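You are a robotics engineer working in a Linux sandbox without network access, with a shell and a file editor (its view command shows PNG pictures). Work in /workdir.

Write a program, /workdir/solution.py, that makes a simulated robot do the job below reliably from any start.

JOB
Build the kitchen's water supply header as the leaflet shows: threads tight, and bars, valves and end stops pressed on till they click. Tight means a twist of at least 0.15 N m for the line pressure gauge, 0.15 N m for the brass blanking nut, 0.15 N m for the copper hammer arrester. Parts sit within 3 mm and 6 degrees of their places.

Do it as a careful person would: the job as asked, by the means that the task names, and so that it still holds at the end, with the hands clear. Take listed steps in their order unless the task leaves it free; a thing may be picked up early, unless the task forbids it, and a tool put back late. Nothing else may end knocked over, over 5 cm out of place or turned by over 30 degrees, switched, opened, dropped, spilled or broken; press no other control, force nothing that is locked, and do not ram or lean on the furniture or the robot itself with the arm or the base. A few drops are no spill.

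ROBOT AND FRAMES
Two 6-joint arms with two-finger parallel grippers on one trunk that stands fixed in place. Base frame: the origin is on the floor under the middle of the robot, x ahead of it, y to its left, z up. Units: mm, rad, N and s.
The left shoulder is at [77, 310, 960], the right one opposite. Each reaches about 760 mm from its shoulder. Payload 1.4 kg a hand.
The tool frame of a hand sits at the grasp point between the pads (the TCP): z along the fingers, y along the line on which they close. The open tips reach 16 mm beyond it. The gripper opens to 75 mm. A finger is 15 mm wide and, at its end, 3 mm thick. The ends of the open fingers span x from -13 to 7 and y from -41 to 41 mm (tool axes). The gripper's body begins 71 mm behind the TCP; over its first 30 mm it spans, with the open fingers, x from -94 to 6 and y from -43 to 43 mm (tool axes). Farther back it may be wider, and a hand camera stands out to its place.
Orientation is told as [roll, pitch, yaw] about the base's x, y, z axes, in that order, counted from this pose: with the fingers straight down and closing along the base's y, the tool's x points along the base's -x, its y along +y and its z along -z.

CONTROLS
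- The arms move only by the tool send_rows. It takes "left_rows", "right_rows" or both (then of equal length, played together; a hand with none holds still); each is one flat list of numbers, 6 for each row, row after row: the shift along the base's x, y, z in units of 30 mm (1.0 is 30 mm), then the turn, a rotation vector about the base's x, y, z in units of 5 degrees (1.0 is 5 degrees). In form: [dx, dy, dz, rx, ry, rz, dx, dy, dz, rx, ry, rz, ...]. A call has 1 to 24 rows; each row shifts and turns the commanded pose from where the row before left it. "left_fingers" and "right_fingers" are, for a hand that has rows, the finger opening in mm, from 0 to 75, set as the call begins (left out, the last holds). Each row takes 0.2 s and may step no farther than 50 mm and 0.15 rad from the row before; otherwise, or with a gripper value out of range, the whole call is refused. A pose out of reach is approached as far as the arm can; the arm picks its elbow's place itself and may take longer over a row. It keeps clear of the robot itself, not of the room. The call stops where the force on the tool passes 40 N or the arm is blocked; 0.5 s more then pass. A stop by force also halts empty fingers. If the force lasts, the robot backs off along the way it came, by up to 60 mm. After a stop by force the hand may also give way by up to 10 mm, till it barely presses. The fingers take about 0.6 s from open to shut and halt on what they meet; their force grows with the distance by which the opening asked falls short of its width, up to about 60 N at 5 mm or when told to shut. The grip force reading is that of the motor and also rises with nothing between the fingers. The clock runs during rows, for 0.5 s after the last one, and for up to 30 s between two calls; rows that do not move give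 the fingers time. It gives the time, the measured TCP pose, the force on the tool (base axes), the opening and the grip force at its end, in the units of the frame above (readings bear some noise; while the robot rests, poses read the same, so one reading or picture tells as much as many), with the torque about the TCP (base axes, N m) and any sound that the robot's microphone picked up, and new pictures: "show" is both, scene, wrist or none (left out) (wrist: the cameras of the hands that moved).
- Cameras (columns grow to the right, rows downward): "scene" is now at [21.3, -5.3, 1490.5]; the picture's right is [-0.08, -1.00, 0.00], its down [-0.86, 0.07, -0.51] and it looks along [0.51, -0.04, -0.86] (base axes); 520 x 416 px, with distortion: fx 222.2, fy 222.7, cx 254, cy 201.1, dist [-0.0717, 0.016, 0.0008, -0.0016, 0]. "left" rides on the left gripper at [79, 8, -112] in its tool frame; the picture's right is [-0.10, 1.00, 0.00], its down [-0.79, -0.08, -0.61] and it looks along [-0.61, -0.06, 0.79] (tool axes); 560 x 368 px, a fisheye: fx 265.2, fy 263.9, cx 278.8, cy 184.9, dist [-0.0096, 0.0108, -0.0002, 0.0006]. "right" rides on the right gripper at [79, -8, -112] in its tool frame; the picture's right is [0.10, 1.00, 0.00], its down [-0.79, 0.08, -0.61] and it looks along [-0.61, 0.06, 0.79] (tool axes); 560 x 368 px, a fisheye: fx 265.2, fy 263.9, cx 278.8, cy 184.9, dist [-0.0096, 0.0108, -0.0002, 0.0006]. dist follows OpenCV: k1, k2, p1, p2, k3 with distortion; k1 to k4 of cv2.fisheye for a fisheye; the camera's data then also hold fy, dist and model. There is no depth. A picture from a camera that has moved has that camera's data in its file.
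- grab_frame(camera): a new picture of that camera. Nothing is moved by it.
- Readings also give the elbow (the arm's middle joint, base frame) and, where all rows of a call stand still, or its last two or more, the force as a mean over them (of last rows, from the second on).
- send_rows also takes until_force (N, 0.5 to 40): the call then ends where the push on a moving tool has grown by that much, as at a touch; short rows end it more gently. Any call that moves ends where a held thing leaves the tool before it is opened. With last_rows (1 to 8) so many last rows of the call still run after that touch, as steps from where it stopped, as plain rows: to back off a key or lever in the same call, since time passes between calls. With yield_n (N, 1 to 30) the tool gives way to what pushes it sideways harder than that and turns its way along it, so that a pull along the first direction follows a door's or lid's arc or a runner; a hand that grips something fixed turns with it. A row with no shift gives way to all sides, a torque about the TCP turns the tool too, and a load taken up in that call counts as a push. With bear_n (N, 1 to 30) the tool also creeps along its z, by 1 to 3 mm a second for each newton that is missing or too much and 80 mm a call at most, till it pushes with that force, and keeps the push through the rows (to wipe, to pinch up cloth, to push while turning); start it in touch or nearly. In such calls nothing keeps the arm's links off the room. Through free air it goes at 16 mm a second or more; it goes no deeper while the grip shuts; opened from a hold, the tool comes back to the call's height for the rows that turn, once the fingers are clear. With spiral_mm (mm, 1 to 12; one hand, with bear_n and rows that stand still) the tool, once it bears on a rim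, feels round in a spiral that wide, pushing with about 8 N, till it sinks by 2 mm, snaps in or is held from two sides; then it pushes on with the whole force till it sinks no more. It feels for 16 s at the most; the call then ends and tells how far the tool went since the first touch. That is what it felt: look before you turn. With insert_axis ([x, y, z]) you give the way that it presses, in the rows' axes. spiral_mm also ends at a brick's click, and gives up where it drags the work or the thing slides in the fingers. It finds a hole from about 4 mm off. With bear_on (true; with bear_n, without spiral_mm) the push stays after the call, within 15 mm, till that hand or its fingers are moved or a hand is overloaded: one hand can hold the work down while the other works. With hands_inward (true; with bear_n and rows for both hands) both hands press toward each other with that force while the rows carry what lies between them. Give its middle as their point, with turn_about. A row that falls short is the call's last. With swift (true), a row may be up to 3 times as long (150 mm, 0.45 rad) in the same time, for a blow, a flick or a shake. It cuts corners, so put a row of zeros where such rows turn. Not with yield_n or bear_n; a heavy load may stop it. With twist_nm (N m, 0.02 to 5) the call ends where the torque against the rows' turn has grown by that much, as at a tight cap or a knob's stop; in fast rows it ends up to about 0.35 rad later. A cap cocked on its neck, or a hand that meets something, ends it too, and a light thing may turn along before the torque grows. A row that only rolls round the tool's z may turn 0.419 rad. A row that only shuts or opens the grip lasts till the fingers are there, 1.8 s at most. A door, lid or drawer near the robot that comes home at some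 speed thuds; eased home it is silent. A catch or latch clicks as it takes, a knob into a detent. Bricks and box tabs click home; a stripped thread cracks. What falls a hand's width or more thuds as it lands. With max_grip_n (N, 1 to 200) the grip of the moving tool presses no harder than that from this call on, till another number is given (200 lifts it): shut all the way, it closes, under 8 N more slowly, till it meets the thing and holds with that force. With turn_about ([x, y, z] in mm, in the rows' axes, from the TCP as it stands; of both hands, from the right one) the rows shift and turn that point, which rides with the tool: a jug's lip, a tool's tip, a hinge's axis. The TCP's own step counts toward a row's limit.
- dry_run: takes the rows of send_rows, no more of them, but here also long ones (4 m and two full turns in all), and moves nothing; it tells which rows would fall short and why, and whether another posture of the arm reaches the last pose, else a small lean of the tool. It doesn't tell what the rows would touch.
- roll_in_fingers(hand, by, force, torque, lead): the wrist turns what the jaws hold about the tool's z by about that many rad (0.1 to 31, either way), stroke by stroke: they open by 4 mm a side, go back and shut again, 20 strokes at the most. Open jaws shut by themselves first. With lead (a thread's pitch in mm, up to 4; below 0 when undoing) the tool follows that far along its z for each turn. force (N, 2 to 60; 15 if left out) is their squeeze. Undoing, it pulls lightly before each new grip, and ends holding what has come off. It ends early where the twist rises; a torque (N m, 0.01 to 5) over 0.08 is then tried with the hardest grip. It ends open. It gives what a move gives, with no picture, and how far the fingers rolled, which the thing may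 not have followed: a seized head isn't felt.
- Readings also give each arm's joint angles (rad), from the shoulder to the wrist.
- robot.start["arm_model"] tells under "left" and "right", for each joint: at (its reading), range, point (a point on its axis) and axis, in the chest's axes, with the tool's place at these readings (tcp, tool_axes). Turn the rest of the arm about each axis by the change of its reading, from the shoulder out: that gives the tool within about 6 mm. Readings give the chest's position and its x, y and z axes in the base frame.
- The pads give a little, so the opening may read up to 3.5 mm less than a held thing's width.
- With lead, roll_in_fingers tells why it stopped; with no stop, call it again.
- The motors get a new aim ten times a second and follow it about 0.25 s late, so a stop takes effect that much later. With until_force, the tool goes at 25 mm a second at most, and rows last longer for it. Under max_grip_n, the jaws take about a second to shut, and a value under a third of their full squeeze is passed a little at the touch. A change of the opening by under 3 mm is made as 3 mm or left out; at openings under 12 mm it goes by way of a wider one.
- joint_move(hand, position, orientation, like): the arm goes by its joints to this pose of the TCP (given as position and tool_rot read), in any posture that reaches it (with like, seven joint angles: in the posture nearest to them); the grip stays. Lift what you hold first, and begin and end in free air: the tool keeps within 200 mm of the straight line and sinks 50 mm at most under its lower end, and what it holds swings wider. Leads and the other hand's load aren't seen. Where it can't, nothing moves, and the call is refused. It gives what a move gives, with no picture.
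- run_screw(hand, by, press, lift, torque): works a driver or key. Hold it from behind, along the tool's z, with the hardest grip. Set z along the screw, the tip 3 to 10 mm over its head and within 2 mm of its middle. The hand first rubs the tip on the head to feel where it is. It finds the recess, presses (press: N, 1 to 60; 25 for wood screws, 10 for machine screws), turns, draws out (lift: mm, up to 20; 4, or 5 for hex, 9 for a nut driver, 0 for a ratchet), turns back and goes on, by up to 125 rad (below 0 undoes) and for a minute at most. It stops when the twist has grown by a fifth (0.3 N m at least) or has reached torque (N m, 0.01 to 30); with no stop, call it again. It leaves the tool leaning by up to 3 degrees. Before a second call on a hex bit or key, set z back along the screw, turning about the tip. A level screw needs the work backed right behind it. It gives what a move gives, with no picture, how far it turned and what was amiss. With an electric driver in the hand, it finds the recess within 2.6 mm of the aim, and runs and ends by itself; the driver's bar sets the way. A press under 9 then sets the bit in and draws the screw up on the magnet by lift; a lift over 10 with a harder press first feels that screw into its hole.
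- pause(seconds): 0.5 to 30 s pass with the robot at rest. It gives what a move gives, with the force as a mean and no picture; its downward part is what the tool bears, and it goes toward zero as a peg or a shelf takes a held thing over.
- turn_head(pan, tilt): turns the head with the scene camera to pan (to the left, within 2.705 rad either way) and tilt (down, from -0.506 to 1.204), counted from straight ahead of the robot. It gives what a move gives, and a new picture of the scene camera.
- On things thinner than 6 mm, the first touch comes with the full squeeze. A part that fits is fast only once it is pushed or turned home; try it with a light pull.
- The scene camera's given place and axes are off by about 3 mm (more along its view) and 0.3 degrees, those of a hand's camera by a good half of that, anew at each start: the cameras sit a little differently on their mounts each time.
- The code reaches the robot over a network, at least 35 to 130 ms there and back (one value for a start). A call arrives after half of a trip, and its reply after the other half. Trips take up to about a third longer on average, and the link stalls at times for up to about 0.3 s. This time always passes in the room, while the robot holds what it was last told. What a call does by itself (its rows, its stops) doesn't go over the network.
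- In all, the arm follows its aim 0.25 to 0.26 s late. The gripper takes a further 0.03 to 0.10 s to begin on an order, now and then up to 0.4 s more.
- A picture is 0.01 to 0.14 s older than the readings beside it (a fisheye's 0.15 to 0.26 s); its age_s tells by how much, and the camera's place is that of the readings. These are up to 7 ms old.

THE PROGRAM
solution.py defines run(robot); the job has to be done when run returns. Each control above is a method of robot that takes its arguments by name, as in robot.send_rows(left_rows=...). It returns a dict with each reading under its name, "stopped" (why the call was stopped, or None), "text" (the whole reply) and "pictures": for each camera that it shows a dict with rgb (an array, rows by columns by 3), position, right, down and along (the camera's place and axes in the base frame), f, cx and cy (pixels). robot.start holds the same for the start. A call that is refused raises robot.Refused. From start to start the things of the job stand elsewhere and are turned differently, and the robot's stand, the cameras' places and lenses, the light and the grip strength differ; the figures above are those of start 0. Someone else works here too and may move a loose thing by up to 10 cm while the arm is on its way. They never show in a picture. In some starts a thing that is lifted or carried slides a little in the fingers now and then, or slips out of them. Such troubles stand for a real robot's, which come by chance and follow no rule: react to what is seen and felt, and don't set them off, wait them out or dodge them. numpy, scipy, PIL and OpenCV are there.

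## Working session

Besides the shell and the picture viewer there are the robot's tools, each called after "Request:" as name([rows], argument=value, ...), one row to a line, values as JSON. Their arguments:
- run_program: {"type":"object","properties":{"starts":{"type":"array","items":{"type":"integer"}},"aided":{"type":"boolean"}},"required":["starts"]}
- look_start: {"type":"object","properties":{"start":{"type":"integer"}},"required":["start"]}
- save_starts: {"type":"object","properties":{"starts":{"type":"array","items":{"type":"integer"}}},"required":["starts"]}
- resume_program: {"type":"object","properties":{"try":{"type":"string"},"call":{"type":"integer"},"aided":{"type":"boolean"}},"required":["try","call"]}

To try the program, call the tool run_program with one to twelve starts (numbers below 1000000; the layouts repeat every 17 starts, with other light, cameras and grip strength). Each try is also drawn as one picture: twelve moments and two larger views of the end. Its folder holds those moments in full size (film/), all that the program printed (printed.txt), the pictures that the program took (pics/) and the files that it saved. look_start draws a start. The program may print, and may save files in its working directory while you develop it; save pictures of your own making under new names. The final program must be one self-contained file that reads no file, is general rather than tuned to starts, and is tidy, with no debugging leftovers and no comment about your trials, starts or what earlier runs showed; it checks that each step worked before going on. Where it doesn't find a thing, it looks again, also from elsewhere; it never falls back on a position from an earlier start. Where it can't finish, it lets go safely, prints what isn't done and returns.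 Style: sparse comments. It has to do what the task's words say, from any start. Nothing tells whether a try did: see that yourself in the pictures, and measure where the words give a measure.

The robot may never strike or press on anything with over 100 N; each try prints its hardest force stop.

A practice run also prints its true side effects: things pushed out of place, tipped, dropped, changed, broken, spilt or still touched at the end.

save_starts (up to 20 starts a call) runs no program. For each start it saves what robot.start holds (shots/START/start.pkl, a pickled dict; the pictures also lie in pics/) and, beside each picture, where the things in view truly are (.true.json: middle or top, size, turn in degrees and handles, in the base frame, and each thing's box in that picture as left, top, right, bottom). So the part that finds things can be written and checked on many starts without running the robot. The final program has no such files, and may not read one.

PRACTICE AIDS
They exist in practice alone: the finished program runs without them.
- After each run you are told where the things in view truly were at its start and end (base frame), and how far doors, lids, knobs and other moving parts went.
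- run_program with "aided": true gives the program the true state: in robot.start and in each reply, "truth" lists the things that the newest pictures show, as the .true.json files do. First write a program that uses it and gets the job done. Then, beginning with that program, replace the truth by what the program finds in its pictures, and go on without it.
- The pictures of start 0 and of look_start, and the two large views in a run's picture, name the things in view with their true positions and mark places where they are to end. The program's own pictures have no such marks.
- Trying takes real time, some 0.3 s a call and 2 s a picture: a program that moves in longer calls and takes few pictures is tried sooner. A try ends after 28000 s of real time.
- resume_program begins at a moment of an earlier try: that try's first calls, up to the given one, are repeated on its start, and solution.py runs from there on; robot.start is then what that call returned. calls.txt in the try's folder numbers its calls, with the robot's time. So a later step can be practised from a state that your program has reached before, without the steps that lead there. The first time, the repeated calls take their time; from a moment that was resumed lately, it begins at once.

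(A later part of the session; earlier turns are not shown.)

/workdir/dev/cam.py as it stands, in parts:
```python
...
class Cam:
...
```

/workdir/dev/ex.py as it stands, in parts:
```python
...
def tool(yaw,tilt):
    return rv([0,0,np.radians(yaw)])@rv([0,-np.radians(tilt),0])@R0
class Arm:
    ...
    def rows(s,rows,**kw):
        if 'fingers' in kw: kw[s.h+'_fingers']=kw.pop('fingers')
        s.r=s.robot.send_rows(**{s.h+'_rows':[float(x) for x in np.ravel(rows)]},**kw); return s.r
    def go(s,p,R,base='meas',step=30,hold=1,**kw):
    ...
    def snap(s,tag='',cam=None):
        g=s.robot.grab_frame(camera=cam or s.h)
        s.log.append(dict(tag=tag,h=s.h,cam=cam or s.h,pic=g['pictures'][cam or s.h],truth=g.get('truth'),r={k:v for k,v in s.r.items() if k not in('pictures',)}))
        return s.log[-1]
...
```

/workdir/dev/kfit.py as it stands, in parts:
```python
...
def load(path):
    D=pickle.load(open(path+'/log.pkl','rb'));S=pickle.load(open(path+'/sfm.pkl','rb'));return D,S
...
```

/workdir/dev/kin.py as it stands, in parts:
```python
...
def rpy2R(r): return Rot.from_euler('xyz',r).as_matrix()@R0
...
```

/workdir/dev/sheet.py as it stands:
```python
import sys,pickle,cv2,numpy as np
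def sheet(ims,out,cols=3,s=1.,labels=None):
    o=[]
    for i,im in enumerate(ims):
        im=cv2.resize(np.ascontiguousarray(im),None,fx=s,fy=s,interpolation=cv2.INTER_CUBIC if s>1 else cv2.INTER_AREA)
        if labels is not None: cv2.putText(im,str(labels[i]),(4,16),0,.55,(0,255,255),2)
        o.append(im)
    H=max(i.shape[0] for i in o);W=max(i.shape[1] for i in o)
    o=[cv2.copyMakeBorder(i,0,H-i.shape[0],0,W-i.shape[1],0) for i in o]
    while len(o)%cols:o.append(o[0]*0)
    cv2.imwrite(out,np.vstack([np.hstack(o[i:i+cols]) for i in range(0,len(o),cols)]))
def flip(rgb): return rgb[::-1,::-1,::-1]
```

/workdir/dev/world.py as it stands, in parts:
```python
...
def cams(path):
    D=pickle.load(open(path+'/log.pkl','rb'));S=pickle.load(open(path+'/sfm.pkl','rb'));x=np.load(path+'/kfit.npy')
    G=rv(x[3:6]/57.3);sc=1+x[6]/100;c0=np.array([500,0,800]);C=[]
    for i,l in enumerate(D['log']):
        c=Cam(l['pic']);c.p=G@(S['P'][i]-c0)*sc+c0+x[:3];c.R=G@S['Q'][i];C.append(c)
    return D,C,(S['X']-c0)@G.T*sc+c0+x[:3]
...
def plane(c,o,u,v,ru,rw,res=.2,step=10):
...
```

View /workdir/v/a.png

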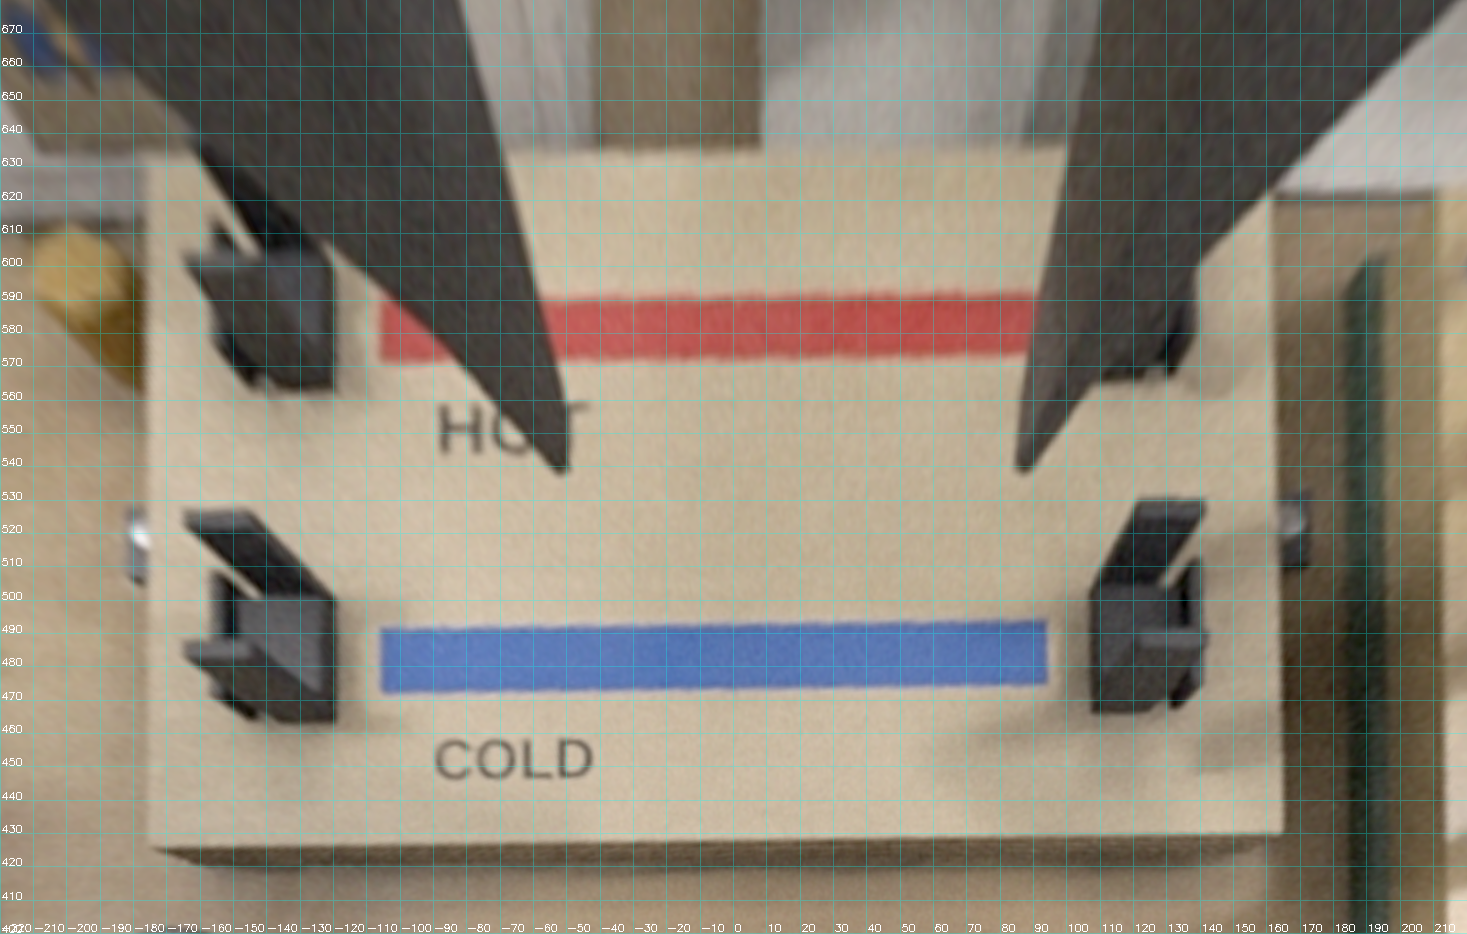

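```bash
mkdir -p /workdir/src; cd /workdir/src; cat > a_base.py <<'E'
import copy
import itertools

import cv2
import numpy as np
from numpy.linalg import norm
from scipy.spatial import ConvexHull
from scipy.spatial.transform import Rotation

DEG = np.pi / 180
EX, EY, EZ = np.eye(3)
FINGERS_DOWN = np.diag([-1.0, 1.0, -1.0])


# ---------------------------------------------------------------- geometry

def unit(v):
    v = np.asarray(v, float)
    return v / (norm(v, axis=-1, keepdims=True) + 1e-12)


def cross(a, b):
    a, b = np.asarray(a, float), np.asarray(b, float)
    return a[..., [1, 2, 0]] * b[..., [2, 0, 1]] - a[..., [2, 0, 1]] * b[..., [1, 2, 0]]


def skew(v):
    return np.array([[0, -v[2], v[1]], [v[2], 0, -v[0]], [-v[1], v[0], 0.0]])


def rot(w):
    return cv2.Rodrigues(np.array(w, float))[0]


def rotvec(R):
    return Rotation.from_matrix(R).as_rotvec()


def pose(p=(0, 0, 0), R=None):
    T = np.eye(4)
    T[:3, 3] = p
    if R is not None:
        T[:3, :3] = R
    return T


def inverse(T):
    return pose(-T[:3, :3].T @ T[:3, 3], T[:3, :3].T)


def apply(T, points):
    return np.asarray(points, float) @ T[:3, :3].T + T[:3, 3]


def nudged(T, step):
    return pose(T[:3, 3] + step[:3], rot(step[3:]) @ T[:3, :3])


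def shifted(T, shift):
    return pose(T[:3, 3] + shift, T[:3, :3])


def difference(A, B):
    return np.r_[A[:3, 3] - B[:3, 3], rotvec(A[:3, :3] @ B[:3, :3].T)]


def lever(arm):
    """Carries a small shift and turn over to a point that lies `arm` away."""
    M = np.eye(6)
    M[:3, 3:] = -skew(arm)
    return M


def both(R):
    return np.kron(np.eye(2), R)


def upright(p, yaw=0.0):
    return pose(p, rot(EZ * yaw))


def heading(v):
    return np.arctan2(v[1], v[0])


def wrap(angle, period=2 * np.pi):
    return (angle + period / 2) % period - period / 2


def angle_between(a, b):
    return np.arctan2(norm(cross(a, b)), np.dot(a, b))


def turn_onto(a, b):
    return rot(unit(cross(a, b)) * angle_between(a, b))


def tool_pose(p, yaw, tilt):
    return pose(p, rot(EZ * yaw) @ rot(-EY * tilt) @ FINGERS_DOWN)


def nearest_rotation(M):
    u, _, v = np.linalg.svd(np.array(M, float))
    return u @ v


class Lens:
    def __init__(self, picture):
        self.f = np.array([picture["f"], picture.get("fy", picture["f"])])
        self.c = np.array([picture["cx"], picture["cy"]])
        self.k = np.r_[picture.get("dist", []), np.zeros(5)]
        self.fisheye = picture.get("model") == "fisheye"

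    def project(self, X):
        k = self.k
        if self.fisheye:
            r = np.hypot(X[..., 0], X[..., 1]) + 1e-9
            t = np.arctan2(r, X[..., 2])
            s = t * t
            t = t * (1 + s * (k[0] + s * (k[1] + s * (k[2] + s * k[3]))))
            return X[..., :2] * (t / r)[..., None] * self.f + self.c
        z = np.maximum(X[..., 2], 1e-3)
        x, y = np.clip(X[..., 0] / z, -2, 2), np.clip(X[..., 1] / z, -2, 2)
        s = x * x + y * y
        g = 1 + s * (k[0] + s * (k[1] + s * k[4]))
        return np.stack([x * g + 2 * k[2] * x * y + k[3] * (s + 2 * x * x),
                         y * g + 2 * k[3] * x * y + k[2] * (s + 2 * y * y)], -1) * self.f + self.c

    def rays(self, uv):
        m = (uv - self.c) / self.f
        for _ in range(8):
            if self.fisheye:
                t = norm(m, axis=-1, keepdims=True) + 1e-9
                X = np.concatenate([m * np.sin(t) / t, np.cos(t)], -1)
            else:
                X = np.concatenate([m, np.ones_like(m[..., :1])], -1)
            m = m + (uv - self.project(X)) / self.f
        return unit(X)

    def slopes(self, X):
        return np.stack([self.project(X + 0.05 * e) - self.project(X - 0.05 * e) for e in np.eye(3)], -1) * 10


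def camera_pose(picture):
    axes = np.array([picture["right"], picture["down"], picture["along"]], float).T
    return pose(picture["position"], nearest_rotation(axes))


class Chain:
    """Kinematics of one arm."""

    JOINTS = [0, 1, 3, 4, 5, 6]
    LINK_WEIGHTS = np.array([11.8, 9.8, 3.9, 3.9, 6.9])

    def __init__(self, start, side):
        model = start["arm_model"][side]
        chest = np.array(start["chest position"], float)
        self.zero = np.array(model["at"])[self.JOINTS]
        self.low, self.high = np.array(model["range"])[self.JOINTS].T
        self.points = np.array(model["point"])[self.JOINTS] + chest
        self.axes = unit(np.array(model["axis"])[self.JOINTS])
        self.tool = pose(model["tcp"] + chest, nearest_rotation(np.array(model["tool_axes"]).T))

    def forward(self, q):
        R, t = np.eye(3), np.zeros(3)
        points, axes = np.empty((6, 3)), np.empty((6, 3))
        for i in range(6):
            points[i], axes[i] = R @ self.points[i] + t, R @ self.axes[i]
            Q = rot(axes[i] * (q[i] - self.zero[i]))
            R, t = Q @ R, Q @ (t - points[i]) + points[i]
        T = pose(t, R) @ self.tool
        return T, np.vstack([cross(axes, T[:3, 3] - points).T, axes.T]), points

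    def gravity(self, q):
        T, J, p = self.forward(q)
        centres = np.vstack([(p[1:4] + p[2:5]) / 2, p[5], apply(T, [-35, 0, -95])])
        moments = cross(centres[None] - p[:, None], -EZ) * self.LINK_WEIGHTS[None, :, None] / 1000
        return np.triu(np.einsum("ijk,ki->ij", moments, J[3:]), -1).sum(1)

    def solve(self, T, q):
        scale = np.r_[np.ones(3) / 300, np.ones(3)]
        for _ in range(25):
            now, J, _ = self.forward(q)
            error = difference(T, now) * scale
            if abs(error).max() < 2e-5:
                return q, True
            J = J * scale[:, None]
            step = np.linalg.solve(J.T @ J + 1e-5 * np.eye(6), J.T @ error)
            q = q + step * min(1, 0.4 / abs(step).max())
        return q, False
E
cat > b_shapes.py <<'E'
# ---------------------------------------------------------------- shapes of the things

PAINTS = {
    "red": (165, 42, 38), "blue": (42, 76, 160), "green": (66, 88, 68), "wood": (175, 148, 112),
    "black": (36, 35, 36), "brass": (160, 115, 42), "copper": (150, 75, 35), "white": (205, 203, 200),
    "red bore": (70, 14, 12), "blue bore": (14, 26, 70), "grey": (130, 130, 125), "bench": (155, 122, 85),
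}
PAINT = {name: i for i, name in enumerate(PAINTS)}
METAL = np.isin(list(PAINTS), ["brass", "copper", "grey"])
ALONG_X = pose(R=rot(EY * np.pi / 2))


def colour_features(rgb):
    r, g, b = np.moveaxis(np.log(np.asarray(rgb, np.float32) + 14), -1, 0)
    return np.stack([r - g, b - g, 0.15 * (r + g + b)], -1)


TINTS = colour_features(list(PAINTS.values()))


class Shape:
    """Convex solids, with points on their edges and on the axes of their round faces."""

    def __init__(self):
        self.solids, self.edges, self.barrels, self.corners = [], [], [], []

    def solid(self, corners, paint):
        planes = ConvexHull(corners).equations
        planes = planes[np.unique(np.round(planes, 3), axis=0, return_index=True)[1]]
        middle = (corners.min(0) + corners.max(0)) / 2
        self.solids.append((planes, PAINT[paint], middle, norm(corners - middle, axis=1).max()))
        self.corners.append(corners)

    def line(self, a, b, spacing=3.0):
        a, b = np.array(a, float), np.array(b, float)
        length = norm(b - a)
        if length > 3.5:
            count = int(np.clip(length / spacing - 0.2, 1, 24))
            self.edges += [np.r_[a + (b - a) * (i + 1) / (count + 1), unit(b - a)] for i in range(count)]

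    def prism(self, outline, z0, z1, paint, inset=1.0):
        low, high = (np.c_[outline * k, np.full(len(outline), z)] for k, z in ((1, z0), (inset, z1)))
        self.solid(np.vstack([low, high]), paint)
        for i in range(len(outline)):
            self.line(high[i - 1], high[i])
            self.line(low[i], high[i])
            if z1 - z0 > 3:
                self.line(low[i - 1], low[i])

    def box(self, x, y, z, paint):
        self.prism(np.array([[x[0], y[0]], [x[1], y[0]], [x[1], y[1]], [x[0], y[1]]], float), *z, paint)

    def hexagon(self, flats, z0, z1, paint, inset=1.0):
        a = (np.arange(6) + 0.5) * np.pi / 3
        self.prism(np.c_[np.cos(a), np.sin(a)] * flats / np.sqrt(3), z0, z1, paint, inset)

    def lathe(self, profile, paint, frame=np.eye(4), rims=None):
        a = np.arange(20) * np.pi / 10
        ring, along = np.c_[np.cos(a), np.sin(a), 0 * a], np.c_[-np.sin(a), np.cos(a), 0 * a]
        self.solid(apply(frame, np.vstack([ring * r + EZ * z for z, r in profile])), paint)
        for i in range(len(profile)) if rims is None else rims:
            z, r = profile[i]
            self.edges += list(np.c_[apply(frame, ring * r + EZ * z), along @ frame[:3, :3].T])
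        for (z0, r0), (z1, r1) in zip(profile, profile[1:]):
            if r0 == r1 and z1 - z0 > 3:
                count = int(np.clip((z1 - z0) / 3 - 0.2, 1, 20))
                self.barrels += [np.r_[apply(frame, EZ * z), frame[:3, 2], r0]
                                 for z in np.linspace(z0, z1, count + 2)[1:-1]]

    def done(self):
        self.edges, self.barrels = np.reshape(self.edges, (-1, 6)), np.reshape(self.barrels, (-1, 7))
        self.corners = np.vstack(self.corners)
        self.middle = (self.corners.min(0) + self.corners.max(0)) / 2
        self.reach = norm(self.corners - self.middle, axis=1).max()
        return self

    def outline(self, eye):
        centre, axis, radius = self.barrels[:, :3], self.barrels[:, 3:6], self.barrels[:, 6:]
        toward = eye - centre
        toward -= axis * (toward * axis).sum(1, keepdims=True)
        sine = np.minimum(radius / (norm(toward, axis=1, keepdims=True) + 1e-9), 1)
        front, side = unit(toward) * sine * radius, cross(axis, unit(toward)) * np.sqrt(1 - sine ** 2) * radius
        return (np.vstack([self.edges[:, :3], centre + front + side, centre + front - side]),
                np.vstack([self.edges[:, 3:], axis, axis]))

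    def cast(self, eye, rays):
        depth, paint = np.full(len(rays), np.inf), np.full(len(rays), -1)
        for planes, colour, middle, reach in self.solids:
            toward = middle - eye
            near = np.flatnonzero(rays @ toward > np.sqrt(max(toward @ toward - reach ** 2, 0)) - 1e-6
                                  if toward @ toward > reach ** 2 else np.ones(len(rays)))
            if len(near):
                closing = rays[near] @ planes[:, :3].T
                t = -(planes[:, :3] @ eye + planes[:, 3]) / np.where(closing == 0, 1e-12, closing)
                enter, leave = np.where(closing < 0, t, 0).max(1), np.where(closing >= 0, t, np.inf).min(1)
                hit = (enter < leave) & (enter < depth[near])
                depth[near[hit]], paint[near[hit]] = enter[hit], colour
        return depth, paint

    def distance(self, points):
        return np.min([(points @ planes[:, :3].T + planes[:, 3]).max(1) for planes, *_ in self.solids], 0)


D = dict(bx=105, by=170, bt=16, sx=50, sw=10, sl=100, cx=50, wi=14.5, wo=18.5, w0=113, w1=131, wh=32, fh=6, e0=136, e1=139, eh=17,
         ew=14.5, bl=135, bw=14, bh=28, p0=-90, p1=-30, p2=30, p3=90, sr=7.5, sh=46, tr=8, th=40, ir=8, il=157, vr=13, vh=58, vb=8,
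         v0=1.5, v1=6, v2=52, v3=56.5, l0=20, l1=25, lw=3, lz0=14, lz1=44, pr=8, ph=75, pb=6, er=12, eh2=26, ec=23.5, et=9.5, eg=2,
         nf=25, nh=25, nc=23, gr=24, g0=35, g1=55, gd=22, gf=22, gh=16, ar=12, ah=100, af=24, az=14, tx=145, ty=72, ux=145, uy=92)


def board_shape():
    s = Shape()
    s.box((-D['bx'], D['bx']), (-D['by'], D['by']), (-D['bt'], 0), "wood")
    for side, paint in ((1, "red"), (-1, "blue")):
        s.box((side * D['sx'] - D['sw'], side * D['sx'] + D['sw']), (-D['sl'], D['sl']), (0, 0.2), paint)
        x = side * D['cx']
        for end in (1, -1):
            for wall in (1, -1):
                s.box((x + wall * D['wi'], x + wall * D['wo']), (end * D['w0'], end * D['w1']), (0, D['wh']), "black")
            s.box((x - D['wi'], x + D['wi']), (end * D['w0'], end * D['e0']), (0, D['fh']), "black")
            s.box((x - D['ew'], x + D['ew']), (end * D['e0'], end * D['e1']), (0, D['eh']), "black")
    return s.done()


def bar_shape(paint, threads):
    s = Shape()
    s.box((-D['bl'], D['bl']), (-D['bw'], D['bw']), (0, D['bh']), paint)
    s.lathe([(-D['il'], D['ir']), (-D['bl'], D['ir'])], "brass", shifted(ALONG_X, EZ * D['bh'] / 2))
    for i in range(4):
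        at = pose(EX * D['p%d' % i])
        if i in threads:
            s.lathe([(D['bh'], D['tr']), (D['th'], D['tr'])], "brass", at)
        else:
            s.lathe([(D['bh'], D['sr']), (D['sh'] - 1.5, D['sr']), (D['sh'], D['sr'] - 1.5)], "copper", at, rims=(0, 2))
    return s.done()


def valve_shape(paint):
    s = Shape()
    r = D['vr']
    s.lathe([(0, r), (D['vh'], r)], paint)
    s.lathe([(D['v0'], r + 0.1), (D['v1'], r + 0.1)], "brass", rims=(1,))
    s.lathe([(D['v2'], r + 0.1), (D['v3'], r + 0.1)], "brass", rims=(0,))
    s.lathe([(-0.1, D['vb']), (0, D['vb'])], paint + " bore", rims=(0,))
    s.lathe([(D['vh'], D['vb']), (D['vh'] + 0.1, D['vb'])], paint + " bore", rims=(1,))
    s.lathe([(r - 1, 3.5), (D['l0'], 3.5)], "brass", shifted(ALONG_X, EZ * (D['lz0'] + D['lz1']) / 2), rims=())
    s.box((D['l0'], D['l1']), (-D['lw'], D['lw']), (D['lz0'], D['lz1']), "black")
    return s.done()


def pipe_shape(paint):
    s = Shape()
    s.lathe([(0, D['pr']), (D['ph'], D['pr'])], paint)
    s.lathe([(-0.1, D['pb']), (0, D['pb'])], paint + " bore", rims=(0,))
    s.lathe([(D['ph'], D['pb']), (D['ph'] + 0.1, D['pb'])], paint + " bore", rims=(1,))
    return s.done()


def stop_shape():
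    s = Shape()
    s.lathe([(0, 12.5), (D['eg'], 12.5)], "grey", rims=(0,))
    s.lathe([(D['eg'], D['er']), (D['ec'], D['er']), (D['eh2'], D['et'])], "brass")
    return s.done()


def nut_shape():
    s = Shape()
    s.hexagon(D['nf'], 0, D['nc'], "brass")
    s.hexagon(D['nf'], D['nc'], D['nh'], "brass", inset=0.85)
    return s.done()


def gauge_shape():
    s = Shape()
    s.hexagon(D['gf'], 0, D['gh'], "brass")
    s.lathe([(D['gh'], 5), (D['g0'], 5)], "brass", rims=())
    s.lathe([(D['g0'], D['gr']), (D['g1'], D['gr'])], "black")
    s.lathe([(D['g1'], D['gd']), (D['g1'] + 0.2, D['gd'])], "white", rims=(1,))
    return s.done()


def arrester_shape():
    s = Shape()
    r, top = D['ar'], D['ah']
    s.hexagon(D['af'], 0, D['az'], "brass")
    dome = [(top - r + r * np.sin(a), r * np.cos(a)) for a in np.radians([0, 25, 50, 75])]
    s.lathe([(D['az'], r)] + dome, "copper", rims=(0,))
    s.ball = (EZ * (top - r), r)
    return s.done()


def tray_shape(half_length, half_width):
    s = Shape()
    s.box((-half_length, half_length), (-half_width, half_width), (-10, 0), "green")
    return s.done()
E
cd ../dev; python3 - <<'E'
from world import *
D,C,X=cams('../runs/004_start0')
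ims=[plane(C[1],[0,0,750],[0,-1,0],[1,0,0],(-470,-170),(300,640),.45,20),plane(C[41],[0,0,750],[0,-1,0],[1,0,0],(170,420),(290,630),.45,20),plane(C[35],[0,0,750],[0,-1,0],[1,0,0],(170,420),(400,640),.45,20)]
sheet(ims,'../v/a.png',3)
E
```

```text
(no output)
```

View /workdir/v/a.png

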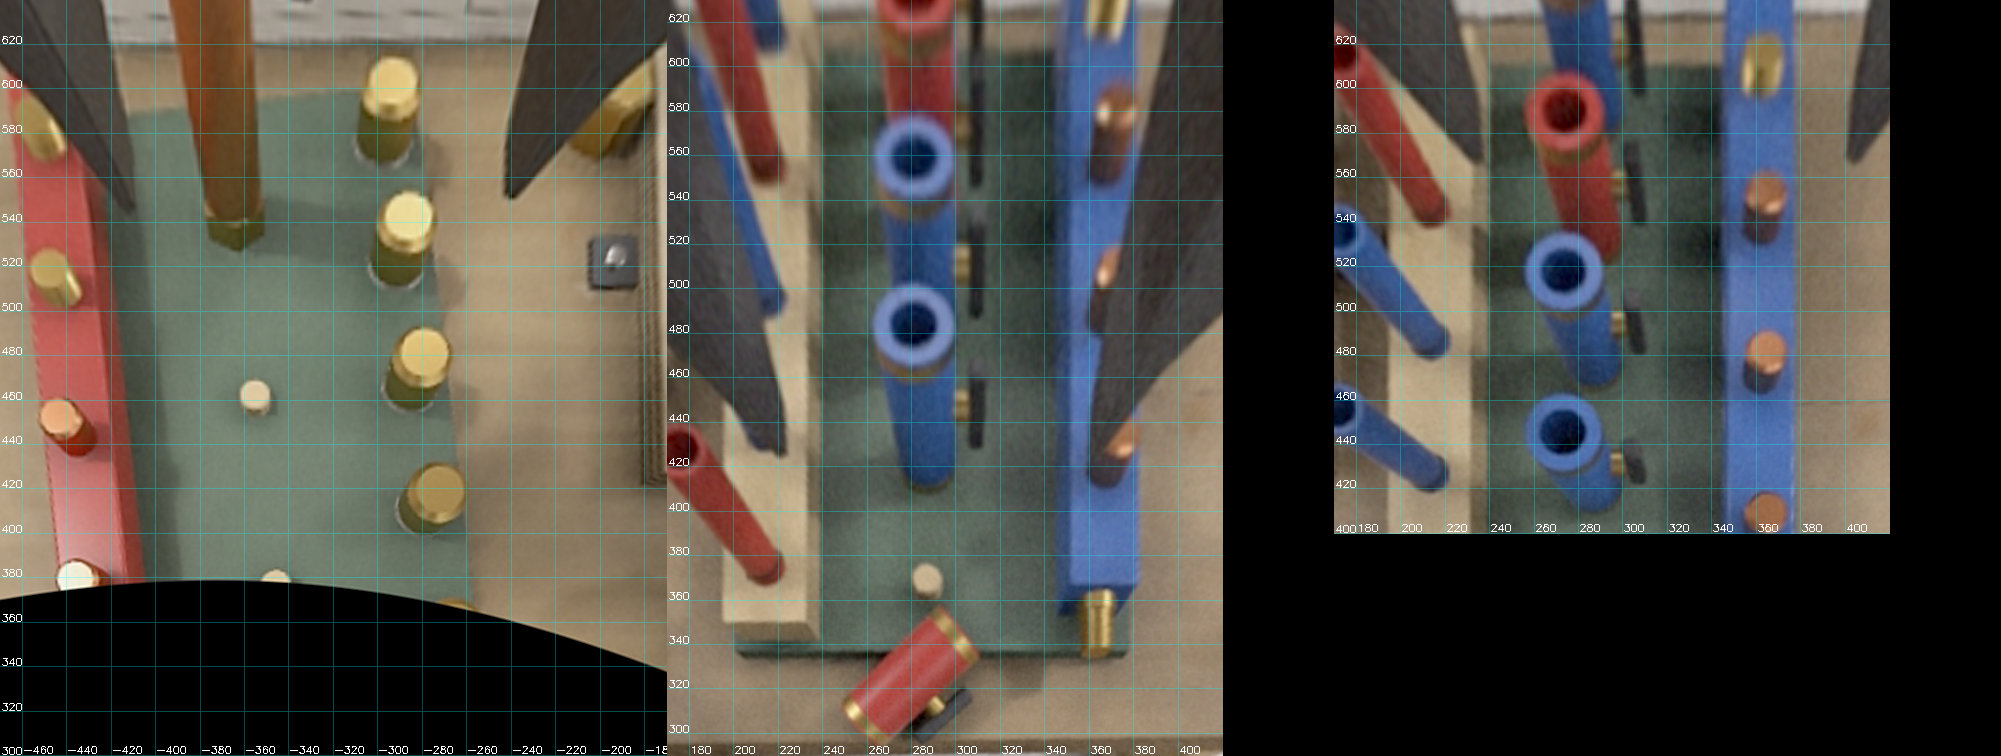

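```bash
cd /workdir; cat > solution.py <<'E'
import sys; sys.path.insert(0,'/workdir/dev')
from ex import *
def run(robot):
    log=[]
    a=Arm(robot,'left',log); b=Arm(robot,'right',log)
    for x,sg in ((a,1),(b,-1)):
        x.go([400,330*sg,950],tool(0,15)); x.go([500,230*sg,900],tool(-20*sg,30))
        for g in (75,55,35,16,0):
            x.rows([0]*18,fingers=g); x.snap('gap')
        x.rows([0]*18,fingers=75)
    # look at each other
    a.go([450,130,950],tool(0,45)); 
    for p,y,t in (([420,-40,960],80,55),([380,-20,930],70,55),([480,-40,1000],90,45),([400,0,900],70,65)):
        print(b.go(p,tool(y,t),hold=2)); b.snap('other'); log[-1]['r2']=dict(b.r)
    b.go([420,-150,960],tool(60,55))
    a.go([450,130,950],tool(-35,45)); print(b.go([480,-60,930],tool(70,60),hold=2)); b.snap('other')
    a.go([450,130,950],tool(-80,45)); print(b.go([450,-60,930],tool(80,60),hold=2)); b.snap('other')
    a.go([450,150,950],tool(20,45)); print(b.go([380,-30,930],tool(70,60),hold=2)); b.snap('other')
    for l in log: l.pop('r2',None)
    pickle.dump(dict(start=robot.start,log=log),open('log.pkl','wb'))
E
```

```text
(no output)
```

Request:
run_program(starts=[0])

```text
start 0: the program ran to its end; ended at 56 s after 45 calls; force stops 0; side effects: none; picture: runs/005_start0/film.png
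truly, at the start (base frame, mm): red test pipe middle [367.0, -225.0, 787.0], turned -91.0 degrees; red test pipe middle [535.0, -227.0, 787.0], turned -91.0 degrees; blue test pipe middle [423.0, -226.0, 787.0], turned -91.0 degrees; blue test pipe middle [591.0, -228.0, 787.0], turned -91.0 degrees; blue test pipe middle [479.0, -226.0, 787.0], turned -91.0 degrees; red header bar middle [461.0, 421.0, 773.0], turned 6.0 degrees; red push-fit valve middle [319.0, -287.0, 755.0], turned -164.0 degrees; brass end stop middle [365.0, 268.0, 763.0], turned -84.0 degrees; red push-fit valve middle [535.0, -299.0, 779.0], turned -1.0 degrees; brass end stop middle [532.0, 285.0, 763.0], turned -84.0 degrees; blue header bar middle [477.0, -364.0, 773.0], turned -1.0 degrees; blue push-fit valve middle [423.0, -298.0, 779.0], turned -1.0 degrees; brass end stop middle [420.0, 274.0, 763.0], turned -84.0 degrees; blue push-fit valve middle [591.0, -300.0, 779.0], turned -1.0 degrees; brass end stop middle [588.0, 290.0, 763.0], turned -84.0 degrees; blue push-fit valve middle [479.0, -298.0, 779.0], turned -1.0 degrees
truly, at the end (base frame, mm): red test pipe middle [367.0, -225.0, 787.0], turned -91.0 degrees; red test pipe middle [535.0, -227.0, 787.0], turned -91.0 degrees; blue test pipe middle [423.0, -226.0, 787.0], turned -91.0 degrees; blue test pipe middle [591.0, -228.0, 787.0], turned -91.0 degrees; blue test pipe middle [479.0, -226.0, 787.0], turned -91.0 degrees; red header bar middle [461.0, 421.0, 773.0], turned 6.0 degrees; red push-fit valve middle [319.0, -287.0, 755.0], turned -164.0 degrees; brass end stop middle [365.0, 268.0, 763.0], turned -84.0 degrees; red push-fit valve middle [535.0, -299.0, 779.0], turned -1.0 degrees; brass end stop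 middle [532.0, 285.0, 763.0], turned -84.0 degrees; blue header bar middle [477.0, -364.0, 773.0], turned -1.0 degrees; blue push-fit valve middle [423.0, -298.0, 779.0], turned -1.0 degrees; brass end stop middle [420.0, 274.0, 763.0], turned -84.0 degrees; blue push-fit valve middle [591.0, -300.0, 779.0], turned -1.0 degrees; brass end stop middle [588.0, 290.0, 763.0], turned -84.0 degrees; blue push-fit valve middle [479.0, -298.0, 779.0], turned -1.0 degrees
(array([-0.3, -0.4, -0.5]), array([-0.2, -0.2, -0.1]))
(array([ 1.6,  1.1, -0.2]), array([-0. ,  0.3,  0.5]))
(array([-1.7,  0.3,  0.1]), array([ 0.1, -0.2, -0.2]))
(array([ 1. , -0.2, -1. ]), array([-0.1,  0.3,  0.5]))
(array([ 0.2, -3.3,  2. ]), array([-0.2, -0.4, -0.3]))
(array([ 1.3,  0.8, -2.7]), array([-0. ,  0.5, -0.4]))
(array([-1.1,  1.2,  0.8]), array([-0. , -0.1,  0.8]))
```

```bash
cd /workdir/dev; python3 - <<'E'
from sheet import *
L=pickle.load(open('../runs/005_start0/log.pkl','rb'))['log']
ix=[2,4,9,10,11,13,14,15,16]
sheet([(255*(flip(L[i]['pic']['rgb'])/255)**.65).astype(np.uint8) for i in ix],'../v/a.png',3,1,[(i,L[i]['r'][L[i]['h']+'_finger_gap']) for i in ix])
E
```

```text
(no output)
```

View /workdir/v/a.png

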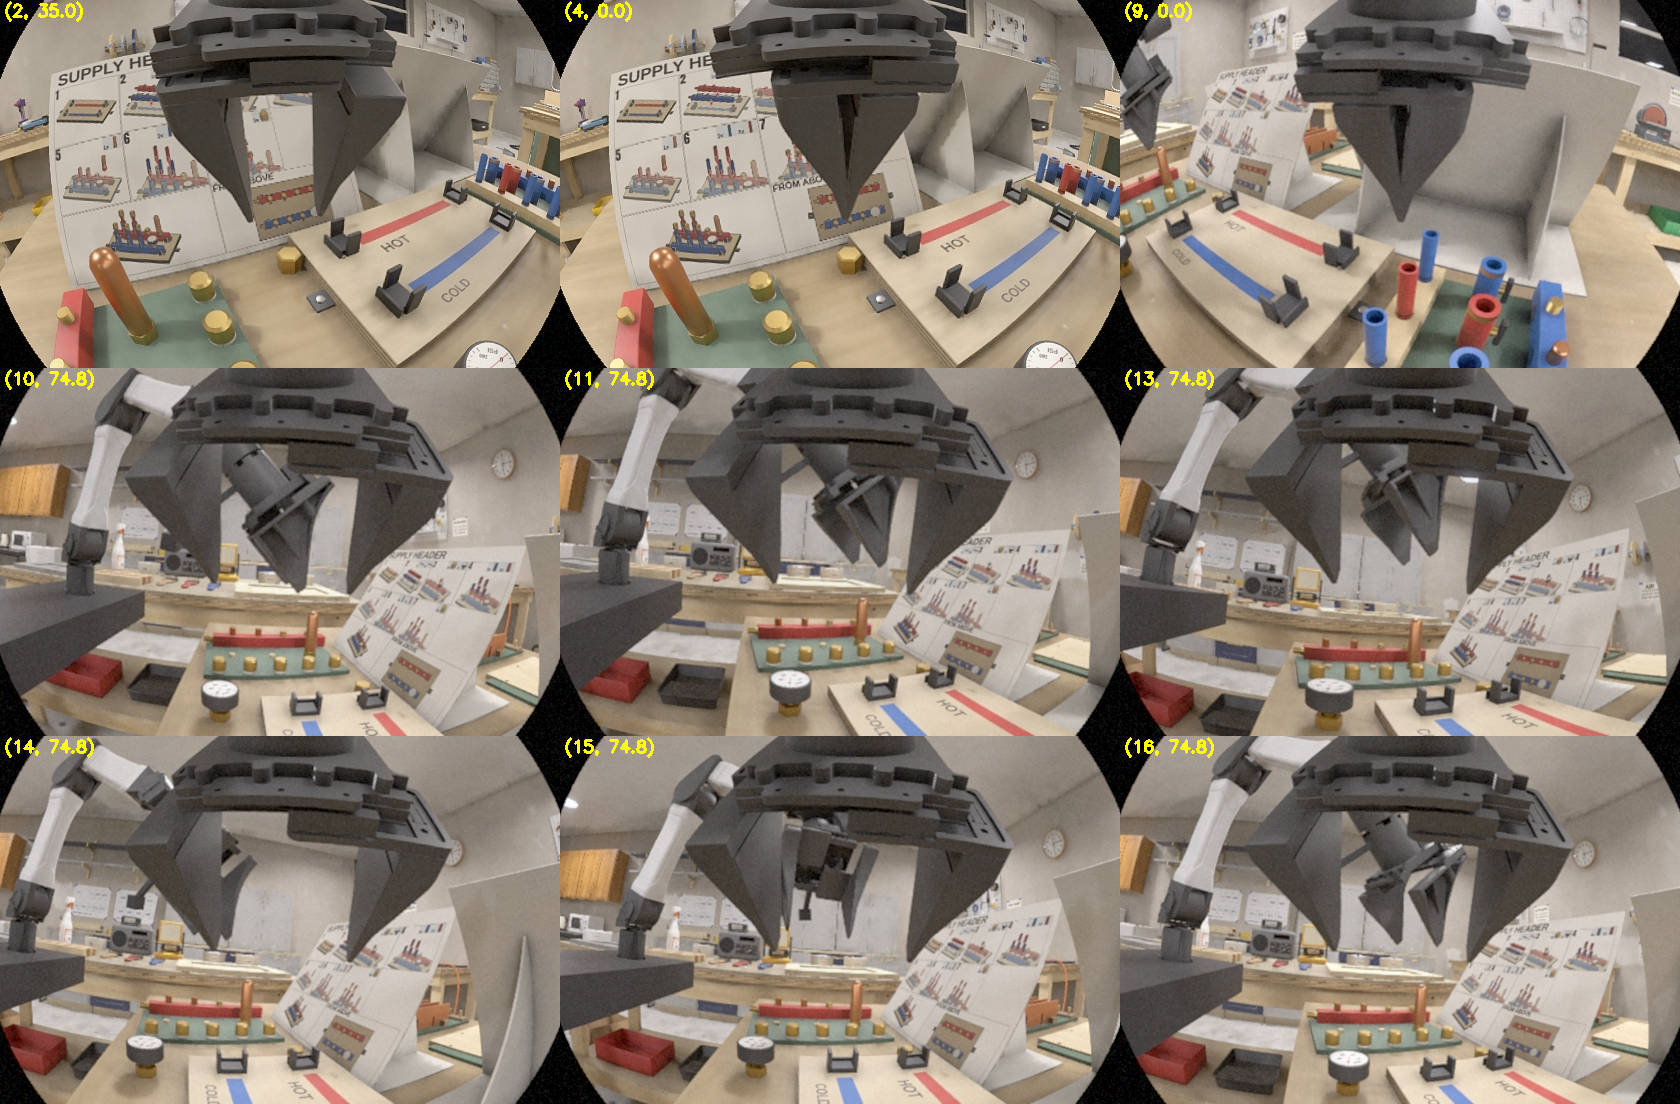

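```bash
cd /workdir/dev; python3 - <<'E'
from world import *
D=pickle.load(open('../runs/005_start0/log.pkl','rb'));L=D['log']
def intool(l,h):
    c=Cam(l['pic']);p=np.array(l['r'][h+'_position']);R=rpy2R(l['r'][h+'_tool_rot'])
    c.p=R.T@(c.p-p);c.R=R.T@c.R;c.rgb=(255*(c.rgb/255)**.6).astype(np.uint8);return c
ims=[plane(intool(L[10],'left'),[0,0,0],[-1,0,0],[0,0,-1],(-110,110),(-40,170),.35,10),
plane(intool(L[0],'left'),[0,37.5,0],[-1,0,0],[0,0,-1],(-30,90),(-30,90),.2,10),
plane(intool(L[0],'left'),[6,0,0],[0,-1,0],[0,0,-1],(-80,80),(-30,110),.25,10)]
sheet(ims,'../v/a.png',3)
E
```

```text
(no output)
```

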